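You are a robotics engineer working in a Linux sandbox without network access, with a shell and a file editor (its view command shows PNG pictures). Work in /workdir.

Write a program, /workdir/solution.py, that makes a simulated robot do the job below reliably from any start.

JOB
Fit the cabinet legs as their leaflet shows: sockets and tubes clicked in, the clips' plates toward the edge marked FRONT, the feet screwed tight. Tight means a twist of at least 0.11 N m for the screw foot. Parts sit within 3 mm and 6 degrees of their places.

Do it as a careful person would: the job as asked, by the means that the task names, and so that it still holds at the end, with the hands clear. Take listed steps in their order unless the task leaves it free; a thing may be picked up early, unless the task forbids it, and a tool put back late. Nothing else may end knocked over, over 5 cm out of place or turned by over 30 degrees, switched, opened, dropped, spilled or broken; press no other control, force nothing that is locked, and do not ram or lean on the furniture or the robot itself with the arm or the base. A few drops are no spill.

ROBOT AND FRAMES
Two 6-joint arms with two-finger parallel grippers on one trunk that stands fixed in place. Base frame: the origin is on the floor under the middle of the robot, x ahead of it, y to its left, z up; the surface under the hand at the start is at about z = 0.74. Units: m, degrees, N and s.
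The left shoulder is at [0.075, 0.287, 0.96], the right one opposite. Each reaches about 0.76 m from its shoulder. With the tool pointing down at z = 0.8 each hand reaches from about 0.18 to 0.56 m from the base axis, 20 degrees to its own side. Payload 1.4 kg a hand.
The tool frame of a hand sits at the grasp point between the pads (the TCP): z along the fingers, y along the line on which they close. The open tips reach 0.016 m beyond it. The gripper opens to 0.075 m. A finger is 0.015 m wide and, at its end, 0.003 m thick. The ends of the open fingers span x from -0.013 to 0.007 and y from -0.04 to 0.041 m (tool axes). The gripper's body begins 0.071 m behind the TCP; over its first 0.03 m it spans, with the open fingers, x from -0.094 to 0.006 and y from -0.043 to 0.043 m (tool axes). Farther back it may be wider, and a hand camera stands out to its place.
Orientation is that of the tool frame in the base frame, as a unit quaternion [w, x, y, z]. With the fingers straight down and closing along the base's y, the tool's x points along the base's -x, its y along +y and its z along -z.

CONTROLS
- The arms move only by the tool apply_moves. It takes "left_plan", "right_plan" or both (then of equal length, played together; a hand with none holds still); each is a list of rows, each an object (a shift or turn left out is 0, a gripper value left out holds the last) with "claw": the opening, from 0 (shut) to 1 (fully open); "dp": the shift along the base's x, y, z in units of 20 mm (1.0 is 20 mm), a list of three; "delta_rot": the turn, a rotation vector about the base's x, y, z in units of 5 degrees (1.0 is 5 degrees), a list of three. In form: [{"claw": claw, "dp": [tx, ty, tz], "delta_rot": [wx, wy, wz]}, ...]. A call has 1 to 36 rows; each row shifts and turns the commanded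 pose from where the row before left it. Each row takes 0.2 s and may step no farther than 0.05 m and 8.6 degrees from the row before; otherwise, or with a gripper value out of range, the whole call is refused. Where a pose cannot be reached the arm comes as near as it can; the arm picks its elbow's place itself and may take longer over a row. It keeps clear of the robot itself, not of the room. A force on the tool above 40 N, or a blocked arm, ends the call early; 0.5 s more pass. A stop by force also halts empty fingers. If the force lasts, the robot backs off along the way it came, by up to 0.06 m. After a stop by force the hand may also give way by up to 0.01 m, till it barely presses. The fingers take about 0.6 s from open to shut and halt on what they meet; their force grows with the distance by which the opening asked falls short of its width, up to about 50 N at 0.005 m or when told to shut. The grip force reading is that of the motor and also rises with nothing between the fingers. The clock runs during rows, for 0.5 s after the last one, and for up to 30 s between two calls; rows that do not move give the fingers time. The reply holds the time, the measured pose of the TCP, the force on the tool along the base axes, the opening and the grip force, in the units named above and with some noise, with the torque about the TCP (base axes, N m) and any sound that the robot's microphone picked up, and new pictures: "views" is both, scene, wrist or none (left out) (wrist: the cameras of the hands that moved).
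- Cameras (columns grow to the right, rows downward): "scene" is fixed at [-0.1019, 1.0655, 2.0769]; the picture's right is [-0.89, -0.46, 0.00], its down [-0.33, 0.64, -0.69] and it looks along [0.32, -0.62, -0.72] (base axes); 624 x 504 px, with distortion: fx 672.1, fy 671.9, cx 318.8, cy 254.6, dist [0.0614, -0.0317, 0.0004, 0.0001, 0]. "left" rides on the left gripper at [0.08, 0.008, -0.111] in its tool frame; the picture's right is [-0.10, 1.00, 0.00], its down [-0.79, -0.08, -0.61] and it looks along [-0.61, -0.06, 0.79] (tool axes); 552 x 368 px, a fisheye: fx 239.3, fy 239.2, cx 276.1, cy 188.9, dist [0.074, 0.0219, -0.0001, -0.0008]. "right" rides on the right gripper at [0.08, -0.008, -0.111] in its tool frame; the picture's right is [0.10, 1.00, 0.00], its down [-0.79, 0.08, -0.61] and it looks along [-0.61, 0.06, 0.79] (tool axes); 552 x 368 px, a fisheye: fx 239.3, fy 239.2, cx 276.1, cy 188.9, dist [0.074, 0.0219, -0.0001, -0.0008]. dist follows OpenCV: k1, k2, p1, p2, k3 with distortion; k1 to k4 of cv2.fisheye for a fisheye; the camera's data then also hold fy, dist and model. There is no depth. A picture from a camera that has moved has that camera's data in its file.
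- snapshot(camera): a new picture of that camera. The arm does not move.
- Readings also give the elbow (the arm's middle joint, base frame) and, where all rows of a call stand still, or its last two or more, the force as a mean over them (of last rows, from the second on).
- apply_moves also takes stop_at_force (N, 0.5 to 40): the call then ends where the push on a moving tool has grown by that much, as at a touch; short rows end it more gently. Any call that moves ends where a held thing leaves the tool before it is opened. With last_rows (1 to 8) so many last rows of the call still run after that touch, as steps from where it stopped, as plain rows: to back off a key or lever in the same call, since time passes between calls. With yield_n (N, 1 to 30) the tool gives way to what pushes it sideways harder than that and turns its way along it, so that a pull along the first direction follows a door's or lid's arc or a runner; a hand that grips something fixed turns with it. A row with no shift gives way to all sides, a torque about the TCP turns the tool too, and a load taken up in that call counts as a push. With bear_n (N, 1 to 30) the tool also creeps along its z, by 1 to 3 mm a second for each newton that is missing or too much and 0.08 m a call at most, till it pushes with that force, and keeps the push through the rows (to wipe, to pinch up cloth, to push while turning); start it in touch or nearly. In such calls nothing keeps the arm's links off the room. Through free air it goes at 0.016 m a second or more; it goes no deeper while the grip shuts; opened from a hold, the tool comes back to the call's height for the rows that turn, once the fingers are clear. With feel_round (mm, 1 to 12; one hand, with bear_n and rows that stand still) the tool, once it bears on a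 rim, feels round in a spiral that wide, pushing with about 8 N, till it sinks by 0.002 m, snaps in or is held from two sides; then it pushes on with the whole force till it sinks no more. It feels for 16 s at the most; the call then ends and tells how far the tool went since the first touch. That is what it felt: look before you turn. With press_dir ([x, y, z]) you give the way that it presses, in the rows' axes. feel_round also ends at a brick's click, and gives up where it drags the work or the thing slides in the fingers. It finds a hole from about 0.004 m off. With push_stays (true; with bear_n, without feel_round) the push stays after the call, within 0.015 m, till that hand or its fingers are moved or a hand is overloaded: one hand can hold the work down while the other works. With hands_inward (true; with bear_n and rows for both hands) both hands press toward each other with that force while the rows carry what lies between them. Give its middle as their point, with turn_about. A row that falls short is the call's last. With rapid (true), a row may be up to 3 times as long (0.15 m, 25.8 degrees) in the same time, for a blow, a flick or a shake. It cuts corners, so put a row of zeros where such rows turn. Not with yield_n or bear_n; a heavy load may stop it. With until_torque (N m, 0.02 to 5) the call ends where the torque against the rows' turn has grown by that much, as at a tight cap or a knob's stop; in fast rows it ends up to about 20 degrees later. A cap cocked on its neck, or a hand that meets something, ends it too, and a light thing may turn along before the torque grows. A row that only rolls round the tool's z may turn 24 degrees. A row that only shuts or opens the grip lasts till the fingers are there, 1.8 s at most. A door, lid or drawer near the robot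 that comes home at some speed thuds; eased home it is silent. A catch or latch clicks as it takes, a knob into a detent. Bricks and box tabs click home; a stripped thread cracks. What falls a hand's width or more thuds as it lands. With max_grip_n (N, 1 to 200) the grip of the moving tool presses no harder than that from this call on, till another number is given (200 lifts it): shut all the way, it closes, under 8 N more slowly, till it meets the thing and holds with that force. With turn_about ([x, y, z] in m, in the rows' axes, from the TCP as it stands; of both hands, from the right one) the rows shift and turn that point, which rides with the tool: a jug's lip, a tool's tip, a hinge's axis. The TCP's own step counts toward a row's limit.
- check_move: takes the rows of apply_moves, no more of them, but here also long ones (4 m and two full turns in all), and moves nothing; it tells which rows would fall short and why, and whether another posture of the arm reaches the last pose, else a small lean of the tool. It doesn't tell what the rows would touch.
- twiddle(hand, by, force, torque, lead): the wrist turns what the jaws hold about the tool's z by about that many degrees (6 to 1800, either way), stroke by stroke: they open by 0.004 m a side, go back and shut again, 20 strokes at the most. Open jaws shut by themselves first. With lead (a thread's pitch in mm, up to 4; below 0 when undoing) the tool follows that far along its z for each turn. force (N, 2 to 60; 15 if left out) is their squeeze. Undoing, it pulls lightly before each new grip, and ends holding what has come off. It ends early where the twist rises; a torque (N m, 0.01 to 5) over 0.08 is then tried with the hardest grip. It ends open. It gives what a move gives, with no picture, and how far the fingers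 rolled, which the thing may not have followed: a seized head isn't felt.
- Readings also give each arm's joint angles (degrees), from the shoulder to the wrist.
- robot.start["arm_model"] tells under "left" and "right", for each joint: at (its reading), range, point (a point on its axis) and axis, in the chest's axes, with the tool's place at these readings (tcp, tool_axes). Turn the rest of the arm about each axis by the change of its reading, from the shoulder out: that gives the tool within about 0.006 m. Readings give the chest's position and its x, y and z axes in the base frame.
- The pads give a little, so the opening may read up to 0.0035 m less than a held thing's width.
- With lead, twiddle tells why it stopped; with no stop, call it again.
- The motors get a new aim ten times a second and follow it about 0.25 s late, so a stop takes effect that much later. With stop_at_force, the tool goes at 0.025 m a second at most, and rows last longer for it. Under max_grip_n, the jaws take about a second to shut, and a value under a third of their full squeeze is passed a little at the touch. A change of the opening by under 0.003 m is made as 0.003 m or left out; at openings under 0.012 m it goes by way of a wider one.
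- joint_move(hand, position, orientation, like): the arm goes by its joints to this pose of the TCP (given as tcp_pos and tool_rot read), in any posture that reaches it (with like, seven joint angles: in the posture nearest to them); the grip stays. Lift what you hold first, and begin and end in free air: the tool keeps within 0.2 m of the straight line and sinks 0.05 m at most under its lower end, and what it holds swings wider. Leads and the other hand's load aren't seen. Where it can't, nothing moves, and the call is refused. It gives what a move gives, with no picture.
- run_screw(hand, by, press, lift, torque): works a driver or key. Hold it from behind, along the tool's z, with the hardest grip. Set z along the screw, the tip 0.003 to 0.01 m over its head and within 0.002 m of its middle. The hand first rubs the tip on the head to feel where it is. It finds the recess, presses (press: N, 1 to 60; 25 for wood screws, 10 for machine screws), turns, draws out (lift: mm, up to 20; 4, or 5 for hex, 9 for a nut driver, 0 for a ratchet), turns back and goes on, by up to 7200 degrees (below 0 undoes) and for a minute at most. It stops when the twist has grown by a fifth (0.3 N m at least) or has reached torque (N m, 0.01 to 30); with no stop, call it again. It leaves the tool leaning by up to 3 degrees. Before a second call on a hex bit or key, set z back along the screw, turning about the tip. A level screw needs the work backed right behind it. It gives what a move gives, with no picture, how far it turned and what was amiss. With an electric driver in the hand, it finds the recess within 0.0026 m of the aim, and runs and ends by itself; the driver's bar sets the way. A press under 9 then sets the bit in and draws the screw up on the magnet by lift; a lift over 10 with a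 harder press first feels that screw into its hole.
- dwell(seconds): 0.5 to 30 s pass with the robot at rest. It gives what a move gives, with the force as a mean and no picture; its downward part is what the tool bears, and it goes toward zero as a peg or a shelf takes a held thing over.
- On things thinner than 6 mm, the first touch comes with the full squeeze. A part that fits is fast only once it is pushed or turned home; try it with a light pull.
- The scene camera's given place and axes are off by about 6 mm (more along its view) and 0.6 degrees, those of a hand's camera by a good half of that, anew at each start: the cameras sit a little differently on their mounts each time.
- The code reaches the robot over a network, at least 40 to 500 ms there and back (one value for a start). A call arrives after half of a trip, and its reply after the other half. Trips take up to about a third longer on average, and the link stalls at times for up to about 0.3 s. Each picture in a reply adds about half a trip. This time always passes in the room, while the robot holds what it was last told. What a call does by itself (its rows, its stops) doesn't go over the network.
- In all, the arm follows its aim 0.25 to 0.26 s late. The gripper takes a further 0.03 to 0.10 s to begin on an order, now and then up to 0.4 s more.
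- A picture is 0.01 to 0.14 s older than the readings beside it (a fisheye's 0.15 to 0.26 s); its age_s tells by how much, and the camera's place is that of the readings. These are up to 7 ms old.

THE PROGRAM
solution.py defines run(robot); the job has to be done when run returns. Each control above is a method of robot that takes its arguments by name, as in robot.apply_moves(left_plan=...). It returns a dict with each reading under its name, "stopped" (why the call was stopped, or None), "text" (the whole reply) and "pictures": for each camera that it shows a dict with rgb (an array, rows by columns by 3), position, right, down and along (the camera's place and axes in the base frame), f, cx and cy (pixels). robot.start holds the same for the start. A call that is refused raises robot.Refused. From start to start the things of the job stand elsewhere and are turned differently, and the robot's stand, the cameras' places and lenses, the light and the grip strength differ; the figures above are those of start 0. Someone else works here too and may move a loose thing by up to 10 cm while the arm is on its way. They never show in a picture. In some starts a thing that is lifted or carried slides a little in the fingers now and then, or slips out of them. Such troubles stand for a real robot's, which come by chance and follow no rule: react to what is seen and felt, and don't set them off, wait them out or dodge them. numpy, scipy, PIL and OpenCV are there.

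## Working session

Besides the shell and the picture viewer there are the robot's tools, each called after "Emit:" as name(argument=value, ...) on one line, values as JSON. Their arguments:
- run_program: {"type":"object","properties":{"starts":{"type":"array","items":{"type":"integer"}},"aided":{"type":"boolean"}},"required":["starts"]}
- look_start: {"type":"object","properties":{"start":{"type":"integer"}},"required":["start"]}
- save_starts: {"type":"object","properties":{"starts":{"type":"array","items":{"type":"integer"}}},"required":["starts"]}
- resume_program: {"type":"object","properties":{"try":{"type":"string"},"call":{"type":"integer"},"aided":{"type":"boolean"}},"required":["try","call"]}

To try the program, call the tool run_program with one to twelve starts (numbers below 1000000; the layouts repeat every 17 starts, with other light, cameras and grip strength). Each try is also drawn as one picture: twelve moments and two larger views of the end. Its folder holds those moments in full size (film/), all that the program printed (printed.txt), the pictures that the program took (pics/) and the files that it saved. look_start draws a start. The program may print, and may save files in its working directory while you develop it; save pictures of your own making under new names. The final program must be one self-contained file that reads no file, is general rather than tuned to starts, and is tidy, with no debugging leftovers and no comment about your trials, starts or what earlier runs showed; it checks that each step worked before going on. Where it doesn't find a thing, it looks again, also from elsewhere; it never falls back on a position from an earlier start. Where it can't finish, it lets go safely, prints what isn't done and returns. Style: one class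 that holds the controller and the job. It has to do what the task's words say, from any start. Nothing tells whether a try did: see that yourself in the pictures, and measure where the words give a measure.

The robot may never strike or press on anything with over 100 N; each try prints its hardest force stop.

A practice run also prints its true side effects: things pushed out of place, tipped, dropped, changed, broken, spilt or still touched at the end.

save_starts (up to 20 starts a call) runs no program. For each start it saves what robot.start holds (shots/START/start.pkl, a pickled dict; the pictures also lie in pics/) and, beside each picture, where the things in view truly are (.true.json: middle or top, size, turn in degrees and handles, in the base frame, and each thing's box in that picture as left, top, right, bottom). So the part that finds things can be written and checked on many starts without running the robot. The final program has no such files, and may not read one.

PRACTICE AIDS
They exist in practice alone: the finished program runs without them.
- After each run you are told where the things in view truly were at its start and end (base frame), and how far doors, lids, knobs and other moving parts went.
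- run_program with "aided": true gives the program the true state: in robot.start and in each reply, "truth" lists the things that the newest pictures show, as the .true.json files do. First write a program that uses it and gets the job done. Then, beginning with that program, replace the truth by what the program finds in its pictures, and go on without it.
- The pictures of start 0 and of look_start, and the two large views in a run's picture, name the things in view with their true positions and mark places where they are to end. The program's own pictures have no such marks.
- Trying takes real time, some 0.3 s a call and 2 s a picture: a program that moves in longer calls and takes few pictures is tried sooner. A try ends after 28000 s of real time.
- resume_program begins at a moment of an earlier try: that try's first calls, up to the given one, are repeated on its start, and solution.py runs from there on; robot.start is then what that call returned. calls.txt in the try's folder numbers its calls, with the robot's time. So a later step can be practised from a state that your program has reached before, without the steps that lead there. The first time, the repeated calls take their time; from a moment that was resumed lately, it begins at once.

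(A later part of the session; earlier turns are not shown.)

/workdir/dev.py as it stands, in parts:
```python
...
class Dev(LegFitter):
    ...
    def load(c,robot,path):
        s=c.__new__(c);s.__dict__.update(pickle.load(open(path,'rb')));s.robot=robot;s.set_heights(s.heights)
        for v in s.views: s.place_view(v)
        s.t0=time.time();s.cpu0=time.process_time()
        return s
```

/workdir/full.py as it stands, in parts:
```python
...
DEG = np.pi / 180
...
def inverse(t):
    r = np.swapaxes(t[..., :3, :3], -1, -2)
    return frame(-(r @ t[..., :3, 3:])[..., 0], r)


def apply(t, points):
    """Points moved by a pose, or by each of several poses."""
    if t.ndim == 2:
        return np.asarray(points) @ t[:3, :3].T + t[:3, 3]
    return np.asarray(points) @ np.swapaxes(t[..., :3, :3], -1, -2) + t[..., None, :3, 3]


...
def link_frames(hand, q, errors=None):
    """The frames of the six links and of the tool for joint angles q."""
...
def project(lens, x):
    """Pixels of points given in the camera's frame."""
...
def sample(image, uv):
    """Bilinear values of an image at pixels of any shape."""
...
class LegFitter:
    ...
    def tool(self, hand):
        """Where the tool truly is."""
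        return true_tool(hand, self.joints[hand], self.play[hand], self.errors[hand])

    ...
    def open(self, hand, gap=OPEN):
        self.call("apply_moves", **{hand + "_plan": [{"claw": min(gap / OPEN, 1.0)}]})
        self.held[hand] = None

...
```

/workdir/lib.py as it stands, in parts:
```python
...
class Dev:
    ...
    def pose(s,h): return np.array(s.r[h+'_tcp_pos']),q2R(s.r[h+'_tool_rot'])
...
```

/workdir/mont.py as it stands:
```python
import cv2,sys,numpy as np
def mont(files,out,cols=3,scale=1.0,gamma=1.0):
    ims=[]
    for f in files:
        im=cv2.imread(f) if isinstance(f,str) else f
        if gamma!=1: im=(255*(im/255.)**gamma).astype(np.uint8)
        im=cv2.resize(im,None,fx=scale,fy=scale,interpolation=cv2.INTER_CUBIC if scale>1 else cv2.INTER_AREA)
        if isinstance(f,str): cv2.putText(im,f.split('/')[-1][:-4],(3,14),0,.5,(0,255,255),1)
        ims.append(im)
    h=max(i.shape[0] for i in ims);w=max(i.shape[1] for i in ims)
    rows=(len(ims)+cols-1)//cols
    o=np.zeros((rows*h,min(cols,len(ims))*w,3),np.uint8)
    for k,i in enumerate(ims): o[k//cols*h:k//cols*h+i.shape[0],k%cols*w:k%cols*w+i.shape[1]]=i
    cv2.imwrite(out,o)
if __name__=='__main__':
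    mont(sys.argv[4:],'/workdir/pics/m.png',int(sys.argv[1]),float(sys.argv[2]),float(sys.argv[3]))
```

View /workdir/runs/019_start22/film.png

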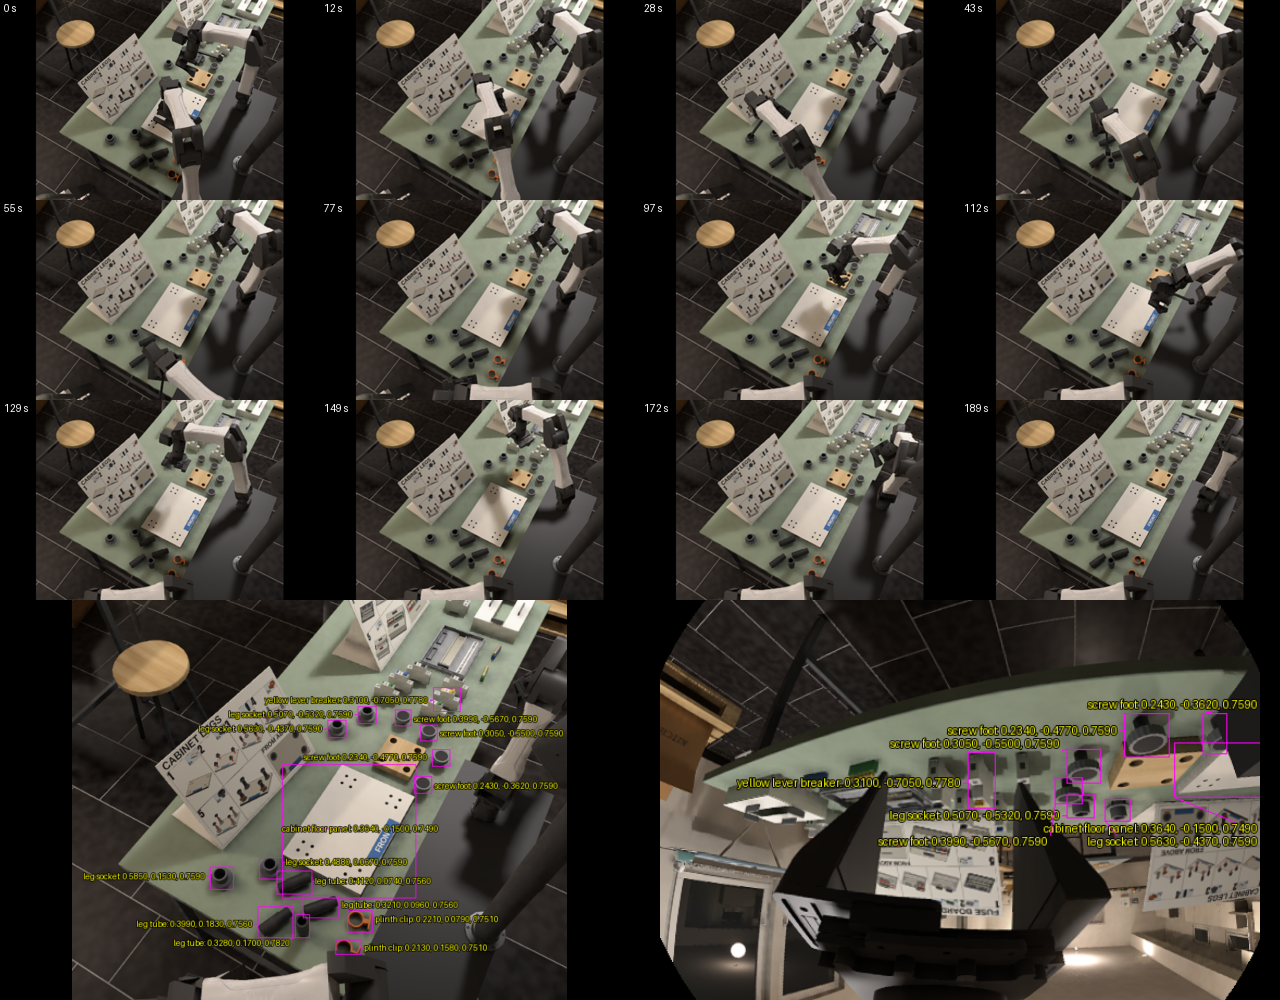

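```bash
cd /workdir && sed -n '34,42p' runs/019_start22/calls.txt | cut -c1-330; python3 - <<'EOF'
from dev import *
s=Dev.load(None,'runs/019_start22/state.pkl')
for v in s.views: 
    if 28<v.call<46: print(v.call,v.hand,(v.q/DEG).round(),v.tool[:3,3],link_frames(v.hand,v.q)[2][:3,3])
EOF
```

```text
34 84.3 s apply_moves
35 84.4 s snapshot
36 86.7 s apply_moves
37 91.5 s apply_moves
38 91.5 s snapshot
39 93.6 s apply_moves
40 96.9 s apply_moves
41 97.0 s snapshot
42 101.6 s apply_moves
29 left [-79.  -4. 124.  52.  57. -81.] [0.1744 0.0622 0.9128] [0.0602 0.2987 1.2233]
31 left [ 26. -24. 134.  59. 120.  74.] [0.244  0.3455 0.9331] [-0.0176  0.2616  1.2015]
33 left [-23. -16. 136.  44.  81. -35.] [0.2544 0.2279 0.8976] [0.0109 0.3207 1.2136]
35 left [ 20.  26.  89.  54. 117.  72.] [0.4492 0.4154 0.9112] [0.1867 0.3458 1.1978]
38 right [39. 24. 95. 62. 90. 25.] [ 0.3045 -0.0554  0.8958] [ 0.1578 -0.2196  1.2015]
41 right [ -7.   0. 124.  50.  67. -60.] [ 0.3442 -0.2931  0.8996] [ 0.0805 -0.3025  1.224 ]
43 right [ 53.  48.  56.  78. 115.  91.] [0.3485 0.0781 0.8938] [ 0.189  -0.1275  1.1375]
45 right [ -9.  14. 112.  58.  86. 111.] [ 0.3923 -0.2843  0.8872] [ 0.1426 -0.3134  1.2162]
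```

```bash
cd /workdir && python3 - <<'EOF'
from dev import *
from mont import mont
s=Dev.load(None,'runs/019_start22/state.pkl')
P=np.array([[.25,.5,1.15],[.25,.5,1.0],[.25,.5,.8]])
sc=[]
for v in s.views:
    u=project(v.lens,apply(inverse(v.pose),P));sc.append((sample(v.blind,u)<.5).sum()*1.+ (v.pose[1,2]))
ims=[s.views[i].rgb[...,::-1].copy() for i in np.argsort(sc)[::-1][:4]]
print([(s.views[i].call,s.views[i].pose[:3,3],s.views[i].pose[:3,2]) for i in np.argsort(sc)[::-1][:4]])
ims.append(cv2.imread('runs/019_start22/pics/000_scene.png')[136:])
import glob
ims.append(cv2.imread(sorted(glob.glob('runs/019_start22/film/*'))[5])[-368:])
mont(ims,'pics/m.png',2,1,.6)
import json;print(json.load(open('runs/019_start22/pics/000_scene.json'))['position'])
EOF
```

```text
[(63, array([ 0.1055, -0.6205,  0.9536]), array([ 0.6348,  0.6676, -0.389 ])), (27, array([ 0.378, -0.076,  0.977]), array([ 0.3887,  0.696 , -0.6037])), (55, array([ 0.1063, -0.3992,  0.9621]), array([ 0.7119,  0.5112, -0.4815])), (59, array([ 0.2696, -0.4709,  0.932 ]), array([ 0.0879,  0.9452, -0.3144]))]
[0.0886, 0.4889, 1.9678]
```

View /workdir/pics/m.png

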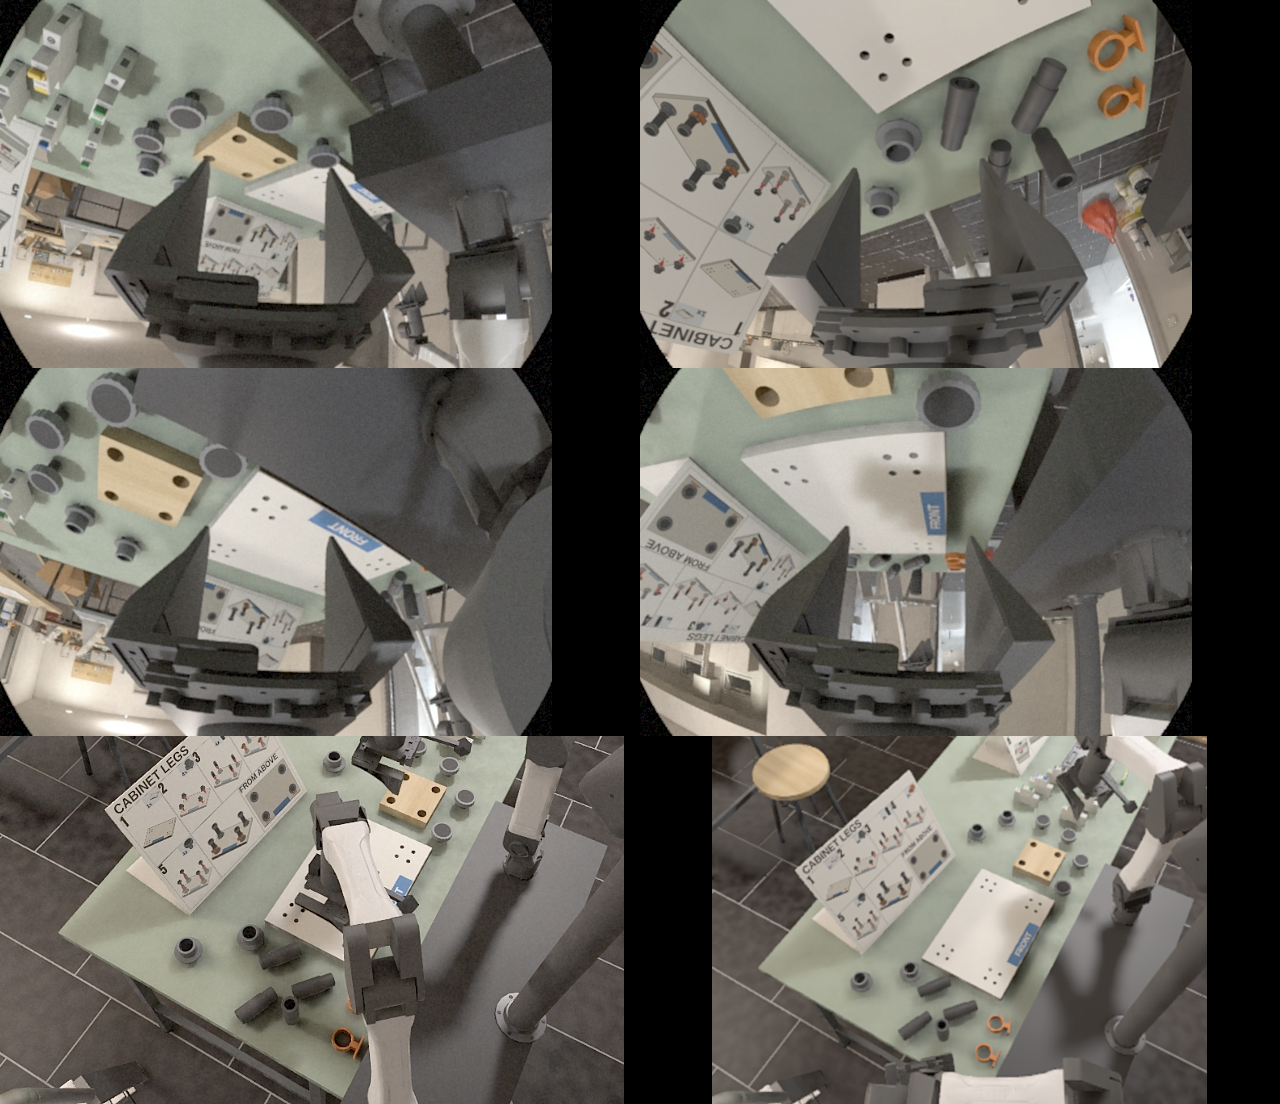

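```bash
cd /workdir && ls && wc -l src/*.py *.py
```

```text
__pycache__
build.py
cal.pkl
cal1.py
cal2.py
cal3.py
cal4.py
cal5.py
col1.py
core0.py
core1.py
cv1.py
dev.py
dims.py
dims2.py
fake.py
full.py
grip1.py
holes.py
k1.py
kin.py
lib.py
mont.py
pics
runs
selfc.py
shots
solution.py
src
start0
tab.py
   220 src/c1_motion.py
   179 src/c2_sight.py
   253 src/geo.py
    96 src/model.py
   101 src/shape.py
    14 build.py
    44 cal1.py
    42 cal2.py
    37 cal3.py
    26 cal4.py
    17 cal5.py
    14 col1.py
   150 core0.py
    63 core1.py
    18 cv1.py
    29 dev.py
    39 dims.py
    52 dims2.py
     6 fake.py
   842 full.py
    30 grip1.py
    31 holes.py
    15 k1.py
    27 kin.py
   112 lib.py
    16 mont.py
    41 selfc.py
     8 solution.py
    17 tab.py
  2539 total
```

```bash
cd /workdir && cat src/geo.py src/shape.py src/model.py
```

```text
"""Fits four cabinet legs to their floor panel: sockets, tubes, plinth clips and screw feet.

The hand cameras are calibrated against the panel's holes. Parts are found by their shapes, grasped,
measured again in the fingers and fitted in the leaflet's order; every step is checked before the next.
"""
import itertools
from types import SimpleNamespace

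import cv2
import numpy as np
from scipy import ndimage
from scipy.sparse.csgraph import shortest_path
from scipy.spatial.transform import Rotation

DEG = np.pi / 180
UP = np.array([0.0, 0.0, 1.0])
HANDS = ("left", "right")


# ---------------------------------------------------------------- geometry

def rotation(v):
    """Rotation matrices of rotation vectors."""
    v = np.asarray(v, float)
    angle = np.linalg.norm(v, axis=-1)[..., None, None] + 1e-12
    k = np.zeros(v.shape[:-1] + (3, 3))
    k[..., 0, 1], k[..., 0, 2], k[..., 1, 2] = -v[..., 2], v[..., 1], -v[..., 0]
    k = k - np.swapaxes(k, -1, -2)
    return np.eye(3) + np.sin(angle) / angle * k + (1 - np.cos(angle)) / angle ** 2 * (k @ k)


def rotvec(r):
    """Rotation vectors of rotation matrices (turns under half a circle)."""
    s = 0.5 * np.stack([r[..., 2, 1] - r[..., 1, 2], r[..., 0, 2] - r[..., 2, 0],
                        r[..., 1, 0] - r[..., 0, 1]], -1)
    sine = np.linalg.norm(s, axis=-1, keepdims=True) + 1e-12
    cosine = (r[..., 0, 0] + r[..., 1, 1] + r[..., 2, 2] - 1)[..., None] / 2
    return s * np.arctan2(sine, cosine) / sine


def frame(p=(0, 0, 0), r=np.eye(3)):
    """4 x 4 poses of positions and rotation matrices."""
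    p, r = np.asarray(p, float), np.asarray(r, float)
    t = np.zeros(np.broadcast_shapes(p.shape[:-1], r.shape[:-2]) + (4, 4))
    t[..., :3, :3], t[..., :3, 3], t[..., 3, 3] = r, p, 1
    return t


def turn(x=0.0, y=0.0, z=0.0):
    return frame(r=rotation(np.stack(np.broadcast_arrays(x, y, z), -1)))


def shift(x=0.0, y=0.0, z=0.0):
    return frame(np.stack(np.broadcast_arrays(x, y, z), -1))


def inverse(t):
    r = np.swapaxes(t[..., :3, :3], -1, -2)
    return frame(-(r @ t[..., :3, 3:])[..., 0], r)


def apply(t, points):
    """Points moved by a pose, or by each of several poses."""
    if t.ndim == 2:
        return np.asarray(points) @ t[:3, :3].T + t[:3, 3]
    return np.asarray(points) @ np.swapaxes(t[..., :3, :3], -1, -2) + t[..., None, :3, 3]


def twist(v):
    v = np.asarray(v, float)
    return frame(v[..., :3], rotation(v[..., 3:]))


def untwist(t):
    return np.concatenate([t[..., :3, 3], rotvec(t[..., :3, :3])], -1)


def unit(v):
    return v / (np.linalg.norm(v, axis=-1, keepdims=True) + 1e-12)


def wrap(angle, period=2 * np.pi):
    return (angle + period / 2) % period - period / 2


def heading(t):
    return np.arctan2(t[1, 0] - t[0, 1], t[0, 0] + t[1, 1])


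def angle_between(a, b):
    return np.arctan2(np.linalg.norm(np.cross(a, b)), np.dot(a, b))


def aligning(a, b):
    """The smallest rotation that takes direction a to direction b."""
    return rotation(unit(np.cross(a, b)) * angle_between(a, b))


def blend(a, b, f):
    f = np.asarray(f, float)[..., None]
    return frame(a[:3, 3] + f * (b[:3, 3] - a[:3, 3]),
                 rotation(f * rotvec(b[:3, :3] @ a[:3, :3].T)) @ a[:3, :3])


def gauss_newton(residuals, x, steps=5):
    """Least squares on a function that takes a batch of parameter vectors."""
    for _ in range(steps):
        r = residuals(np.vstack([x, x + 1e-5 * np.eye(len(x))]))
        jacobian = (r[1:] - r[0]).T / 1e-5
        x = x - np.linalg.solve(jacobian.T @ jacobian + 1e-9 * np.eye(len(x)), jacobian.T @ r[0])
    return x, jacobian.T @ jacobian


# ---------------------------------------------------------------- the arms

FINGERS_DOWN = turn(y=np.pi)
ARM_BASE = {"left": np.array([0.06, 0.3, 0.96]), "right": np.array([0.06, -0.3, 0.96])}
LINKS = np.array([[0, 0, 0], [0.02, 0, 0], [0, 0, 0.264], [0.245, 0, 0.06], [0, 0, -0.0739], [0, 0, 0]])
JOINT_AXES = np.array([[0, 0, 1.0], [0, 1, 0], [0, 1, 0], [0, 1, 0], [-1, 0, 0], [0, 0, -1]])
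JOINT_ZERO = np.array([0, 0, 90, 90, 90, 0]) * DEG
JOINT_LOW = np.array([-140, -88, 30, -88, 25, -118]) * DEG
JOINT_HIGH = np.array([140, 118, 175, 88, 155, 118]) * DEG
WRIST_TO_TCP = np.array([0.044, 0, 0.1664])

# An arm's errors, as mean and spread: joint zeros, play, sag per N m, shift and lean of each link,
# and the seat of the camera.
ERROR_MEAN = np.concatenate([
    np.zeros(6), np.array([-0.11, -0.03, -0.01, -0.08, -0.12, -0.22]) * DEG,
    np.array([0, 0.04, 0, 0.45, 0.4, 0]) * DEG, np.zeros(18), [0, 0.8 * DEG, 0], np.zeros(21)])
ERROR_SPREAD = np.concatenate([
    np.array([0.8, 0.8, 0.8, 2.5, 2.5, 2.5]) * DEG, np.array([0.03, 0.03, 0.02, 0.03, 0.04, 0.07]) * DEG,
    np.array([0.001, 0.03, 0.05, 0.3, 0.4, 0.01]) * DEG, [0.002, 0.002, 0.004], [0.0006] * 15,
    [0.5 * DEG] * 3, [0.15 * DEG] * 15, [0.0035] * 3, [0.4 * DEG] * 3])


def link_frames(hand, q, errors=None):
    """The frames of the six links and of the tool for joint angles q."""
    t, frames = frame(ARM_BASE[hand]), []
    for j in range(6):
        link = frame(LINKS[j], rotation((q[..., j, None] - JOINT_ZERO[j]) * JOINT_AXES[j]))
        if errors is not None:
            t = t @ frame(errors[..., 18 + 3 * j:21 + 3 * j], rotation(errors[..., 36 + 3 * j:39 + 3 * j]))
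        t = t @ link
        frames.append(t)
    return frames + [t @ FINGERS_DOWN @ frame(WRIST_TO_TCP)]


def forward(hand, q):
    return link_frames(hand, q)[-1]


def backward(hand, t):
    """Joint angles that reach tool poses t with the elbow up; NaN where they are too far."""
    wrist = t[..., :3, 3] - t[..., :3, :3] @ WRIST_TO_TCP - ARM_BASE[hand]
    q1 = np.arctan2(wrist[..., 1], wrist[..., 0])
    m = rotation(-q1[..., None] * UP) @ t[..., :3, :3] @ FINGERS_DOWN[:3, :3]
    pitch = np.arctan2(m[..., 0, 2], m[..., 2, 2])
    out = np.hypot(wrist[..., 0], wrist[..., 1]) - LINKS[1, 0] - LINKS[4, 2] * np.sin(pitch)
    up = wrist[..., 2] - LINKS[4, 2] * np.cos(pitch)
    upper, fore = LINKS[2, 2], np.linalg.norm(LINKS[3])
    cosine = (out ** 2 + up ** 2 - upper ** 2 - fore ** 2) / (2 * upper * fore)
    bend = np.arccos(np.where(np.abs(cosine) <= 1, cosine, np.nan))
    q2 = np.arctan2(out, up) - np.arctan2(fore * np.sin(bend), upper + fore * np.cos(bend))
    q3 = bend + np.arctan2(LINKS[3, 2], LINKS[3, 0])
    return np.stack([q1, q2, q3, pitch + np.pi - q2 - q3, np.pi / 2 + np.arcsin(np.clip(m[..., 1, 2], -1, 1)),
                     -np.arctan2(m[..., 1, 0], m[..., 1, 1])], -1)


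def joint_margin(q):
    """How far the nearest joint is from its end; negative where there is no solution."""
    return np.nan_to_num(np.minimum(q - JOINT_LOW, JOINT_HIGH - q).min(-1), nan=-1.0)


def gravity_torques(hand, q):
    frames = link_frames(hand, q)
    at = [f[..., :3, 3] for f in frames]
    masses = [(1, 1.5, (at[1] + at[2]) / 2), (2, 1.0, (at[2] + at[3]) / 2), (3, 0.9, at[4]),
              (5, 0.8, (frames[6] @ [-0.035, 0, -0.1, 1])[..., :3])]
    torques = np.zeros(q.shape)
    for link, mass, place in masses:
        for j in range(1, link + 1):
            axis = frames[j][..., :3, :3] @ JOINT_AXES[j]
            torques[..., j] += (axis * np.cross(place - at[j], -9.81 * mass * UP)).sum(-1)
    return torques


def true_tool(hand, q, play, errors, torques=None):
    """Where the tool truly is when the motors read q."""
    torques = gravity_torques(hand, q) if torques is None else torques
    q = q + errors[..., :6] + errors[..., 6:12] * play + errors[..., 12:18] * torques
    return link_frames(hand, q, errors)[-1]


# ---------------------------------------------------------------- cameras

def project(lens, x):
    """Pixels of points given in the camera's frame."""
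    k = lens["dist"]
    if lens["model"] == "fisheye":
        r = np.hypot(x[..., 0], x[..., 1]) + 1e-12
        a = np.arctan2(r, x[..., 2])
        s = a * a
        scale = a * (1 + s * (k[0] + s * (k[1] + s * (k[2] + s * k[3])))) / r
    else:
        depth = np.maximum(x[..., 2], 1e-3)
        s = np.minimum((x[..., 0] ** 2 + x[..., 1] ** 2) / depth ** 2, 1.0)
        scale = (1 + s * (k[0] + s * (k[1] + s * k[4]))) / depth
    return np.stack([lens["f"] * x[..., 0] * scale + lens["cx"] - 0.5,
                     lens["fy"] * x[..., 1] * scale + lens["cy"] - 0.5], -1)


def rays(lens, uv):
    """Unit directions, in the camera's frame, of pixels."""
    k = lens["dist"]
    x, y = (uv[..., 0] + 0.5 - lens["cx"]) / lens["f"], (uv[..., 1] + 0.5 - lens["cy"]) / lens["fy"]
    seen = np.hypot(x, y) + 1e-12
    terms = (k[0], k[1], k[2], k[3]) if lens["model"] == "fisheye" else (k[0], k[1], k[4], 0.0)
    a = np.linspace(0, 1.6 if lens["model"] == "fisheye" else 1.0, 800)
    a = np.interp(seen, a * (1 + sum(c * a ** (2 * i + 2) for i, c in enumerate(terms))), a)
    if lens["model"] != "fisheye":
        a = np.arctan(a)
    return np.stack([x / seen * np.sin(a), y / seen * np.sin(a), np.cos(a)], -1)


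def sample(image, uv):
    """Bilinear values of an image at pixels of any shape."""
    flat = uv.reshape(-1, 2).astype(np.float32)
    count = len(flat)
    flat = np.resize(flat, (count // 1000 + 1, 1000, 2))
    values = cv2.remap(image, flat, None, cv2.INTER_LINEAR, borderMode=cv2.BORDER_REPLICATE)
    return values.reshape((-1,) + image.shape[2:])[:count].reshape(uv.shape[:-1] + image.shape[2:])


def dark_spots(rgb):
    """Middles of small dark spots on a pale ground."""
    grey = cv2.GaussianBlur(rgb.astype(np.float32).mean(2), (0, 0), 0.6)
    ground = cv2.morphologyEx(grey, cv2.MORPH_CLOSE, cv2.getStructuringElement(cv2.MORPH_ELLIPSE, (33, 33)))
    _, labels, stats, _ = cv2.connectedComponentsWithStats((grey < 0.62 * ground).astype(np.uint8))
    square, cross = np.ones((3, 3), np.uint8), cv2.getStructuringElement(cv2.MORPH_CROSS, (3, 3))
    spots = []
    for i, (x, y, w, h, area) in enumerate(stats):
        if not (5 <= area <= 700 and area > 0.5 * w * h and max(w, h) <= 3 * min(w, h)
                and 4 <= x <= grey.shape[1] - w - 4 and 4 <= y <= grey.shape[0] - h - 4):
            continue
        box = np.s_[y - 4:y + h + 4, x - 4:x + w + 4]
        spot = cv2.dilate(cv2.dilate((labels[box] == i).astype(np.uint8), square), cross)
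        around = grey[box][cv2.dilate(spot, square) > spot]
        level = np.median(around)
        weight = np.clip((0.85 * level - grey[box]) / (0.3 * level), 0, 1) * spot
        if level > 35 and around.min() > 0.7 * level and weight.sum() > 1:
            rows, columns = np.mgrid[box]
            spots.append([(weight * columns).sum() / weight.sum(), (weight * rows).sum() / weight.sum()])
    return np.array(spots).reshape(-1, 2)
from src.geo import *


# ---------------------------------------------------------------- shapes

def cylinder(radius, low, high, bore=0.0, x=0.0, y=0.0):
    return ("cylinder", x / 1000, y / 1000, radius / 1000, bore / 1000, low / 1000, high / 1000)


def box(x, y, z):
    return ("box", np.array([x[0], y[0], z[0]]) / 1000, np.array([x[1], y[1], z[1]]) / 1000)


def first_hit(solids, eye, direction):
    """How far along each direction from the eye the solids are first met; inf for a miss."""
    direction = np.where(np.abs(direction) < 1e-9, 1e-9, direction)
    nearest = np.full(direction.shape[:-1], np.inf)
    for solid in solids:
        if solid[0] == "box":
            a, b = (solid[1] - eye) / direction, (solid[2] - eye) / direction
            enter, leave = np.minimum(a, b).max(-1), np.maximum(a, b).min(-1)
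        else:
            _, x, y, radius, bore, low, high = solid
            flat = direction[..., 0] ** 2 + direction[..., 1] ** 2
            middle = ((x - eye[0]) * direction[..., 0] + (y - eye[1]) * direction[..., 1]) / flat
            miss = ((x - eye[0]) ** 2 + (y - eye[1]) ** 2) / flat - middle ** 2
            half, hollow = (np.sqrt(np.maximum(r * r / flat - miss, 0)) for r in (radius, bore))
            a, b = (low - eye[2]) / direction[..., 2], (high - eye[2]) / direction[..., 2]
            enter, leave = np.maximum(middle - half, np.minimum(a, b)), np.minimum(middle + half, np.maximum(a, b))
            enter = np.where(np.abs(enter - middle) < hollow, middle + hollow, enter)
        nearest = np.where((enter < leave) & (enter > 0), np.minimum(nearest, enter), nearest)
    return nearest


def outline(solids, rings, eye, step):
    """Points on the edges that the eye sees, their tangents, the way to the background, and which
    of them lie on the rings (round edges on a top face, darker inside)."""
    pieces = []

    def line(a, b, outward):
        n = max(2, int(np.linalg.norm(b - a) / step))
        pieces.append((a + (b - a) * ((np.arange(n) + 0.5) / n)[:, None], np.tile(unit(b - a), (n, 1)),
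                       np.tile(outward, (n, 1)), np.zeros(n, bool)))

    def circle(middle, radius):
        a = np.linspace(0, 2 * np.pi, max(10, int(2 * np.pi * radius / step)), endpoint=False)
        radial = np.stack([np.cos(a), np.sin(a), 0 * a], 1)
        return middle + radius * radial, np.cross(UP, radial), radial

    for solid in solids:
        if solid[0] == "box":
            for along, a, b in itertools.product(range(3), (1, 2), (1, 2)):
                i, j = (along + 1) % 3, (along + 2) % 3
                start, end, outward = solid[1].copy(), solid[2].copy(), np.zeros(3)
                start[i] = end[i] = solid[a][i]
                start[j] = end[j] = solid[b][j]
                outward[i], outward[j] = 2 * a - 3, 2 * b - 3
                if (outward[i] * (eye[i] - start[i]) > 0) != (outward[j] * (eye[j] - start[j]) > 0):
                    line(start, end, unit(outward))
            continue
        _, x, y, radius, bore, low, high = solid
        for (z, cap), (r, side) in itertools.product(((low, -1), (high, 1)), ((radius, 1), (bore, -1))):
            if r > 0:
                points, tangents, radial = circle(np.array([x, y, z]), r)
                keep = (side * (radial * (eye - points)).sum(1) > 0) != (cap * (eye[2] - z) > 0)
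                pieces.append((points[keep], tangents[keep], unit(side * radial + cap * UP)[keep],
                               np.zeros(keep.sum(), bool)))
        distance = np.hypot(eye[0] - x, eye[1] - y)
        if distance > 1.05 * radius:
            for a in np.arctan2(eye[1] - y, eye[0] - x) + np.array([1, -1]) * np.arccos(radius / distance):
                radial = np.array([np.cos(a), np.sin(a), 0])
                line(radius * radial + [x, y, low], radius * radial + [x, y, high], radial)
    for radius, z in rings:
        if eye[2] - z > 0.3 * np.hypot(eye[0], eye[1]):
            points, tangents, radial = circle(z * UP, radius)
            pieces.append((points, tangents, radial, np.ones(len(points), bool)))
    points, tangents, outward, inner = (np.concatenate(p) for p in zip(*pieces))
    sight = unit(points - eye)
    away = unit(np.cross(sight, tangents))
    away *= np.sign((away * outward).sum(1))[:, None]
    clear = np.isinf(first_hit(solids, eye, points + 0.3 * step * away - eye))
    keep = np.where(inner, True, clear)
    return points[keep], tangents[keep], away[keep], inner[keep]


def edge_offsets(image, at, normal, span):
    """Where along each normal the image rises most, by how much, and the whole course of the rise."""
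    steps = np.arange(-span - 1, span + 1.01, 0.5)
    line = at[:, None] + steps[:, None] * normal[:, None]
    side = normal[:, None, ::-1] * [1, -1]
    profile = (sample(image, line) + sample(image, line + side) + sample(image, line - side)) / 3
    rise = profile[:, 4:] - profile[:, :-4]
    steps = steps[2:-2]
    best = np.argmax((rise * np.exp(-0.5 * (steps / (0.9 * span)) ** 2))[:, 1:-1], 1) + 1
    rows = np.arange(len(at))
    for _ in range(2):
        best = np.clip(best + (rise[rows, best + 1] > rise[rows, best]) - (rise[rows, best - 1] > rise[rows, best]),
                       1, len(steps) - 2)
    a, b, c = rise[rows, best - 1], rise[rows, best], rise[rows, best + 1]
    peak = (b >= a) & (b >= c)
    return steps[best] + 0.25 * np.clip((a - c) / np.minimum(a - 2 * b + c, -1e-6), -2, 2), b * peak
from src.shape import *


def distance(solids, points):
    """How far points are from the solids; negative inside. Bores count as filled."""
    nearest = np.full(points.shape[:-1], np.inf)
    for solid in solids:
        if solid[0] == "box":
            gap = np.maximum(solid[1] - points, points - solid[2])
        else:
            _, x, y, radius, _, low, high = solid
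            gap = np.stack([np.hypot(points[..., 0] - x, points[..., 1] - y) - radius,
                            np.maximum(low - points[..., 2], points[..., 2] - high)], -1)
        nearest = np.minimum(nearest, np.linalg.norm(np.maximum(gap, 0), axis=-1) + np.minimum(gap.max(-1), 0))
    return nearest


def surface(solids):
    """Points spread over the outside of the solids."""
    points = []
    for solid in solids:
        if solid[0] == "box":
            points += itertools.product(*zip(solid[1], solid[2]))
            continue
        _, x, y, radius, _, low, high = solid
        for a in np.linspace(0, 2 * np.pi, 4 if radius < 0.005 else 12, endpoint=False):
            points += [(x + radius * np.cos(a), y + radius * np.sin(a), z)
                       for z in np.linspace(low, high, 2 + int((high - low) / 0.03))]
    return np.array(points)


# ---------------------------------------------------------------- the kit and the gripper (mm)

TABLE = 0.74
PANEL_TOP = TABLE + 0.018
LEGS = np.array([[-0.125, -0.072], [0.125, -0.072], [-0.125, 0.072], [0.125, 0.072]])  # the front pair first
PEGS = np.array([[-0.014, -0.014], [-0.014, 0.014], [0.014, -0.014], [0.014, 0.014]])
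HOLES = np.c_[(LEGS[:, None] + PEGS).reshape(-1, 2), np.zeros(16)]
LABEL = np.array([0, -0.099, 0])

SOLIDS = {
    "socket": [cylinder(29, 9, 13), cylinder(18.85, 13, 37.6)]
    + [cylinder(4.4, 0, 9, x=x, y=y) for x, y in 1000 * PEGS],
    "tube": [cylinder(13.8, 0, 23), cylinder(15.85, 23, 84.3)],
    "clip": [cylinder(20.9, 0, 15.7, 16.6), box((-5.7, 5.7), (-32.3, -20), (0, 15.7)),
             box((-20.7, 20.7), (-35.8, -32.3), (0, 21.7))],
    "foot": [cylinder(9, 0, 25), cylinder(23.85, 25, 36.8)],
    "panel": [box((-170.2, 170.2), (-118.3, 118.3), (-17, 0))],
    "block": [box((-60, 60), (-60, 60), (0, 26.5))]}
RINGS = {"socket": [(0.0142, 0.0376)], "tube": [(0.0105, 0.0843)], "foot": [(0.0188, 0.0378)]}
SURFACES = {kind: surface(solids) for kind, solids in SOLIDS.items()}

# Sections of a finger: place along it, its two edges and its thickness.
FINGER = np.array([[16, -2, 7, 3], [0, -13, 7, 6], [-20, -30, 7, 11], [-40, -56, 7, 18],
                   [-55, -85, 7, 25], [-71, -90, 7, 25]]) / 1000
ROBOT_STAND = [box((-100, 163), (-435, 435), (813, 851))] + [
    cylinder(56, 851, 990, x=60, y=y) for y in (-300, 300)]


def hand_spheres(gap):
    """Middles and radii of spheres that fill out the gripper at this opening, in the tool frame."""
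    spheres = []
    for z in np.array([16, 8, 0, -10, -20, -30, -42, -55, -71]) / 1000:
        low, high, thick = (np.interp(-z, -FINGER[:, 0], FINGER[:, k]) for k in (1, 2, 3))
        spheres += [(x, side * (gap / 2 + y), z, 0) for x in np.linspace(low, high, int((high - low) / 0.016) + 2)
                    for side in (-1, 1) for y in (0, thick)]
    spheres += [(x, y, -0.088, 0.019) for x in np.linspace(-0.08, -0.008, 4) for y in np.linspace(-0.034, 0.034, 4)]
    spheres += [(-0.044, 0, z, 0.038) for z in (-0.125, -0.166)]
    spheres += [(x, 0, -0.135, 0.014) for x in (0, 0.03, 0.055)] + [(0.085, 0, -0.122, 0.024)]
    return np.array(spheres)


def hand_mask(lens, mount, gap):
    """Where a hand's camera sees its own gripper, or nothing."""
    rows, columns = np.mgrid[:lens["size"][0], :lens["size"][1]]
    mask = (np.hypot(columns - lens["cx"], rows - lens["cy"]) > 1.15 * lens["f"]).astype(np.uint8)
    mask[:2] = mask[-2:] = 1
    hulls = [list(itertools.product((-0.094, 0.006), (-0.05, 0, 0.05), (-0.066, -0.13)))]
    for side, i in itertools.product((-1, 1), range(len(FINGER) - 1)):
        hulls.append([(x, side * (gap / 2 + y), z) for z, low, high, thick in FINGER[i:i + 2]
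                      for x in (low, high) for y in (0, thick)])
    for hull in hulls:
        corners = project(lens, apply(inverse(mount), hull)).round().astype(np.int32)
        cv2.fillConvexPoly(mask, cv2.convexHull(corners), 1)
    return cv2.dilate(mask, np.ones((7, 7), np.uint8)).astype(np.float32)


def tool_pose(place, yaw=0.0, lean=0.0):
    """The tool at a place; with a lean the fingers point away from the camera's side."""
    return frame(place) @ turn(z=yaw) @ turn(y=-np.asarray(lean)) @ FINGERS_DOWN


CELL = 0.005
MAP_CORNER = np.array([0.1, -0.8, TABLE + CELL / 2])
MAP = MAP_CORNER + CELL * np.moveaxis(np.mgrid[:150, :280, :1], 0, -1)[:, :, 0]
OPEN = 0.075
```

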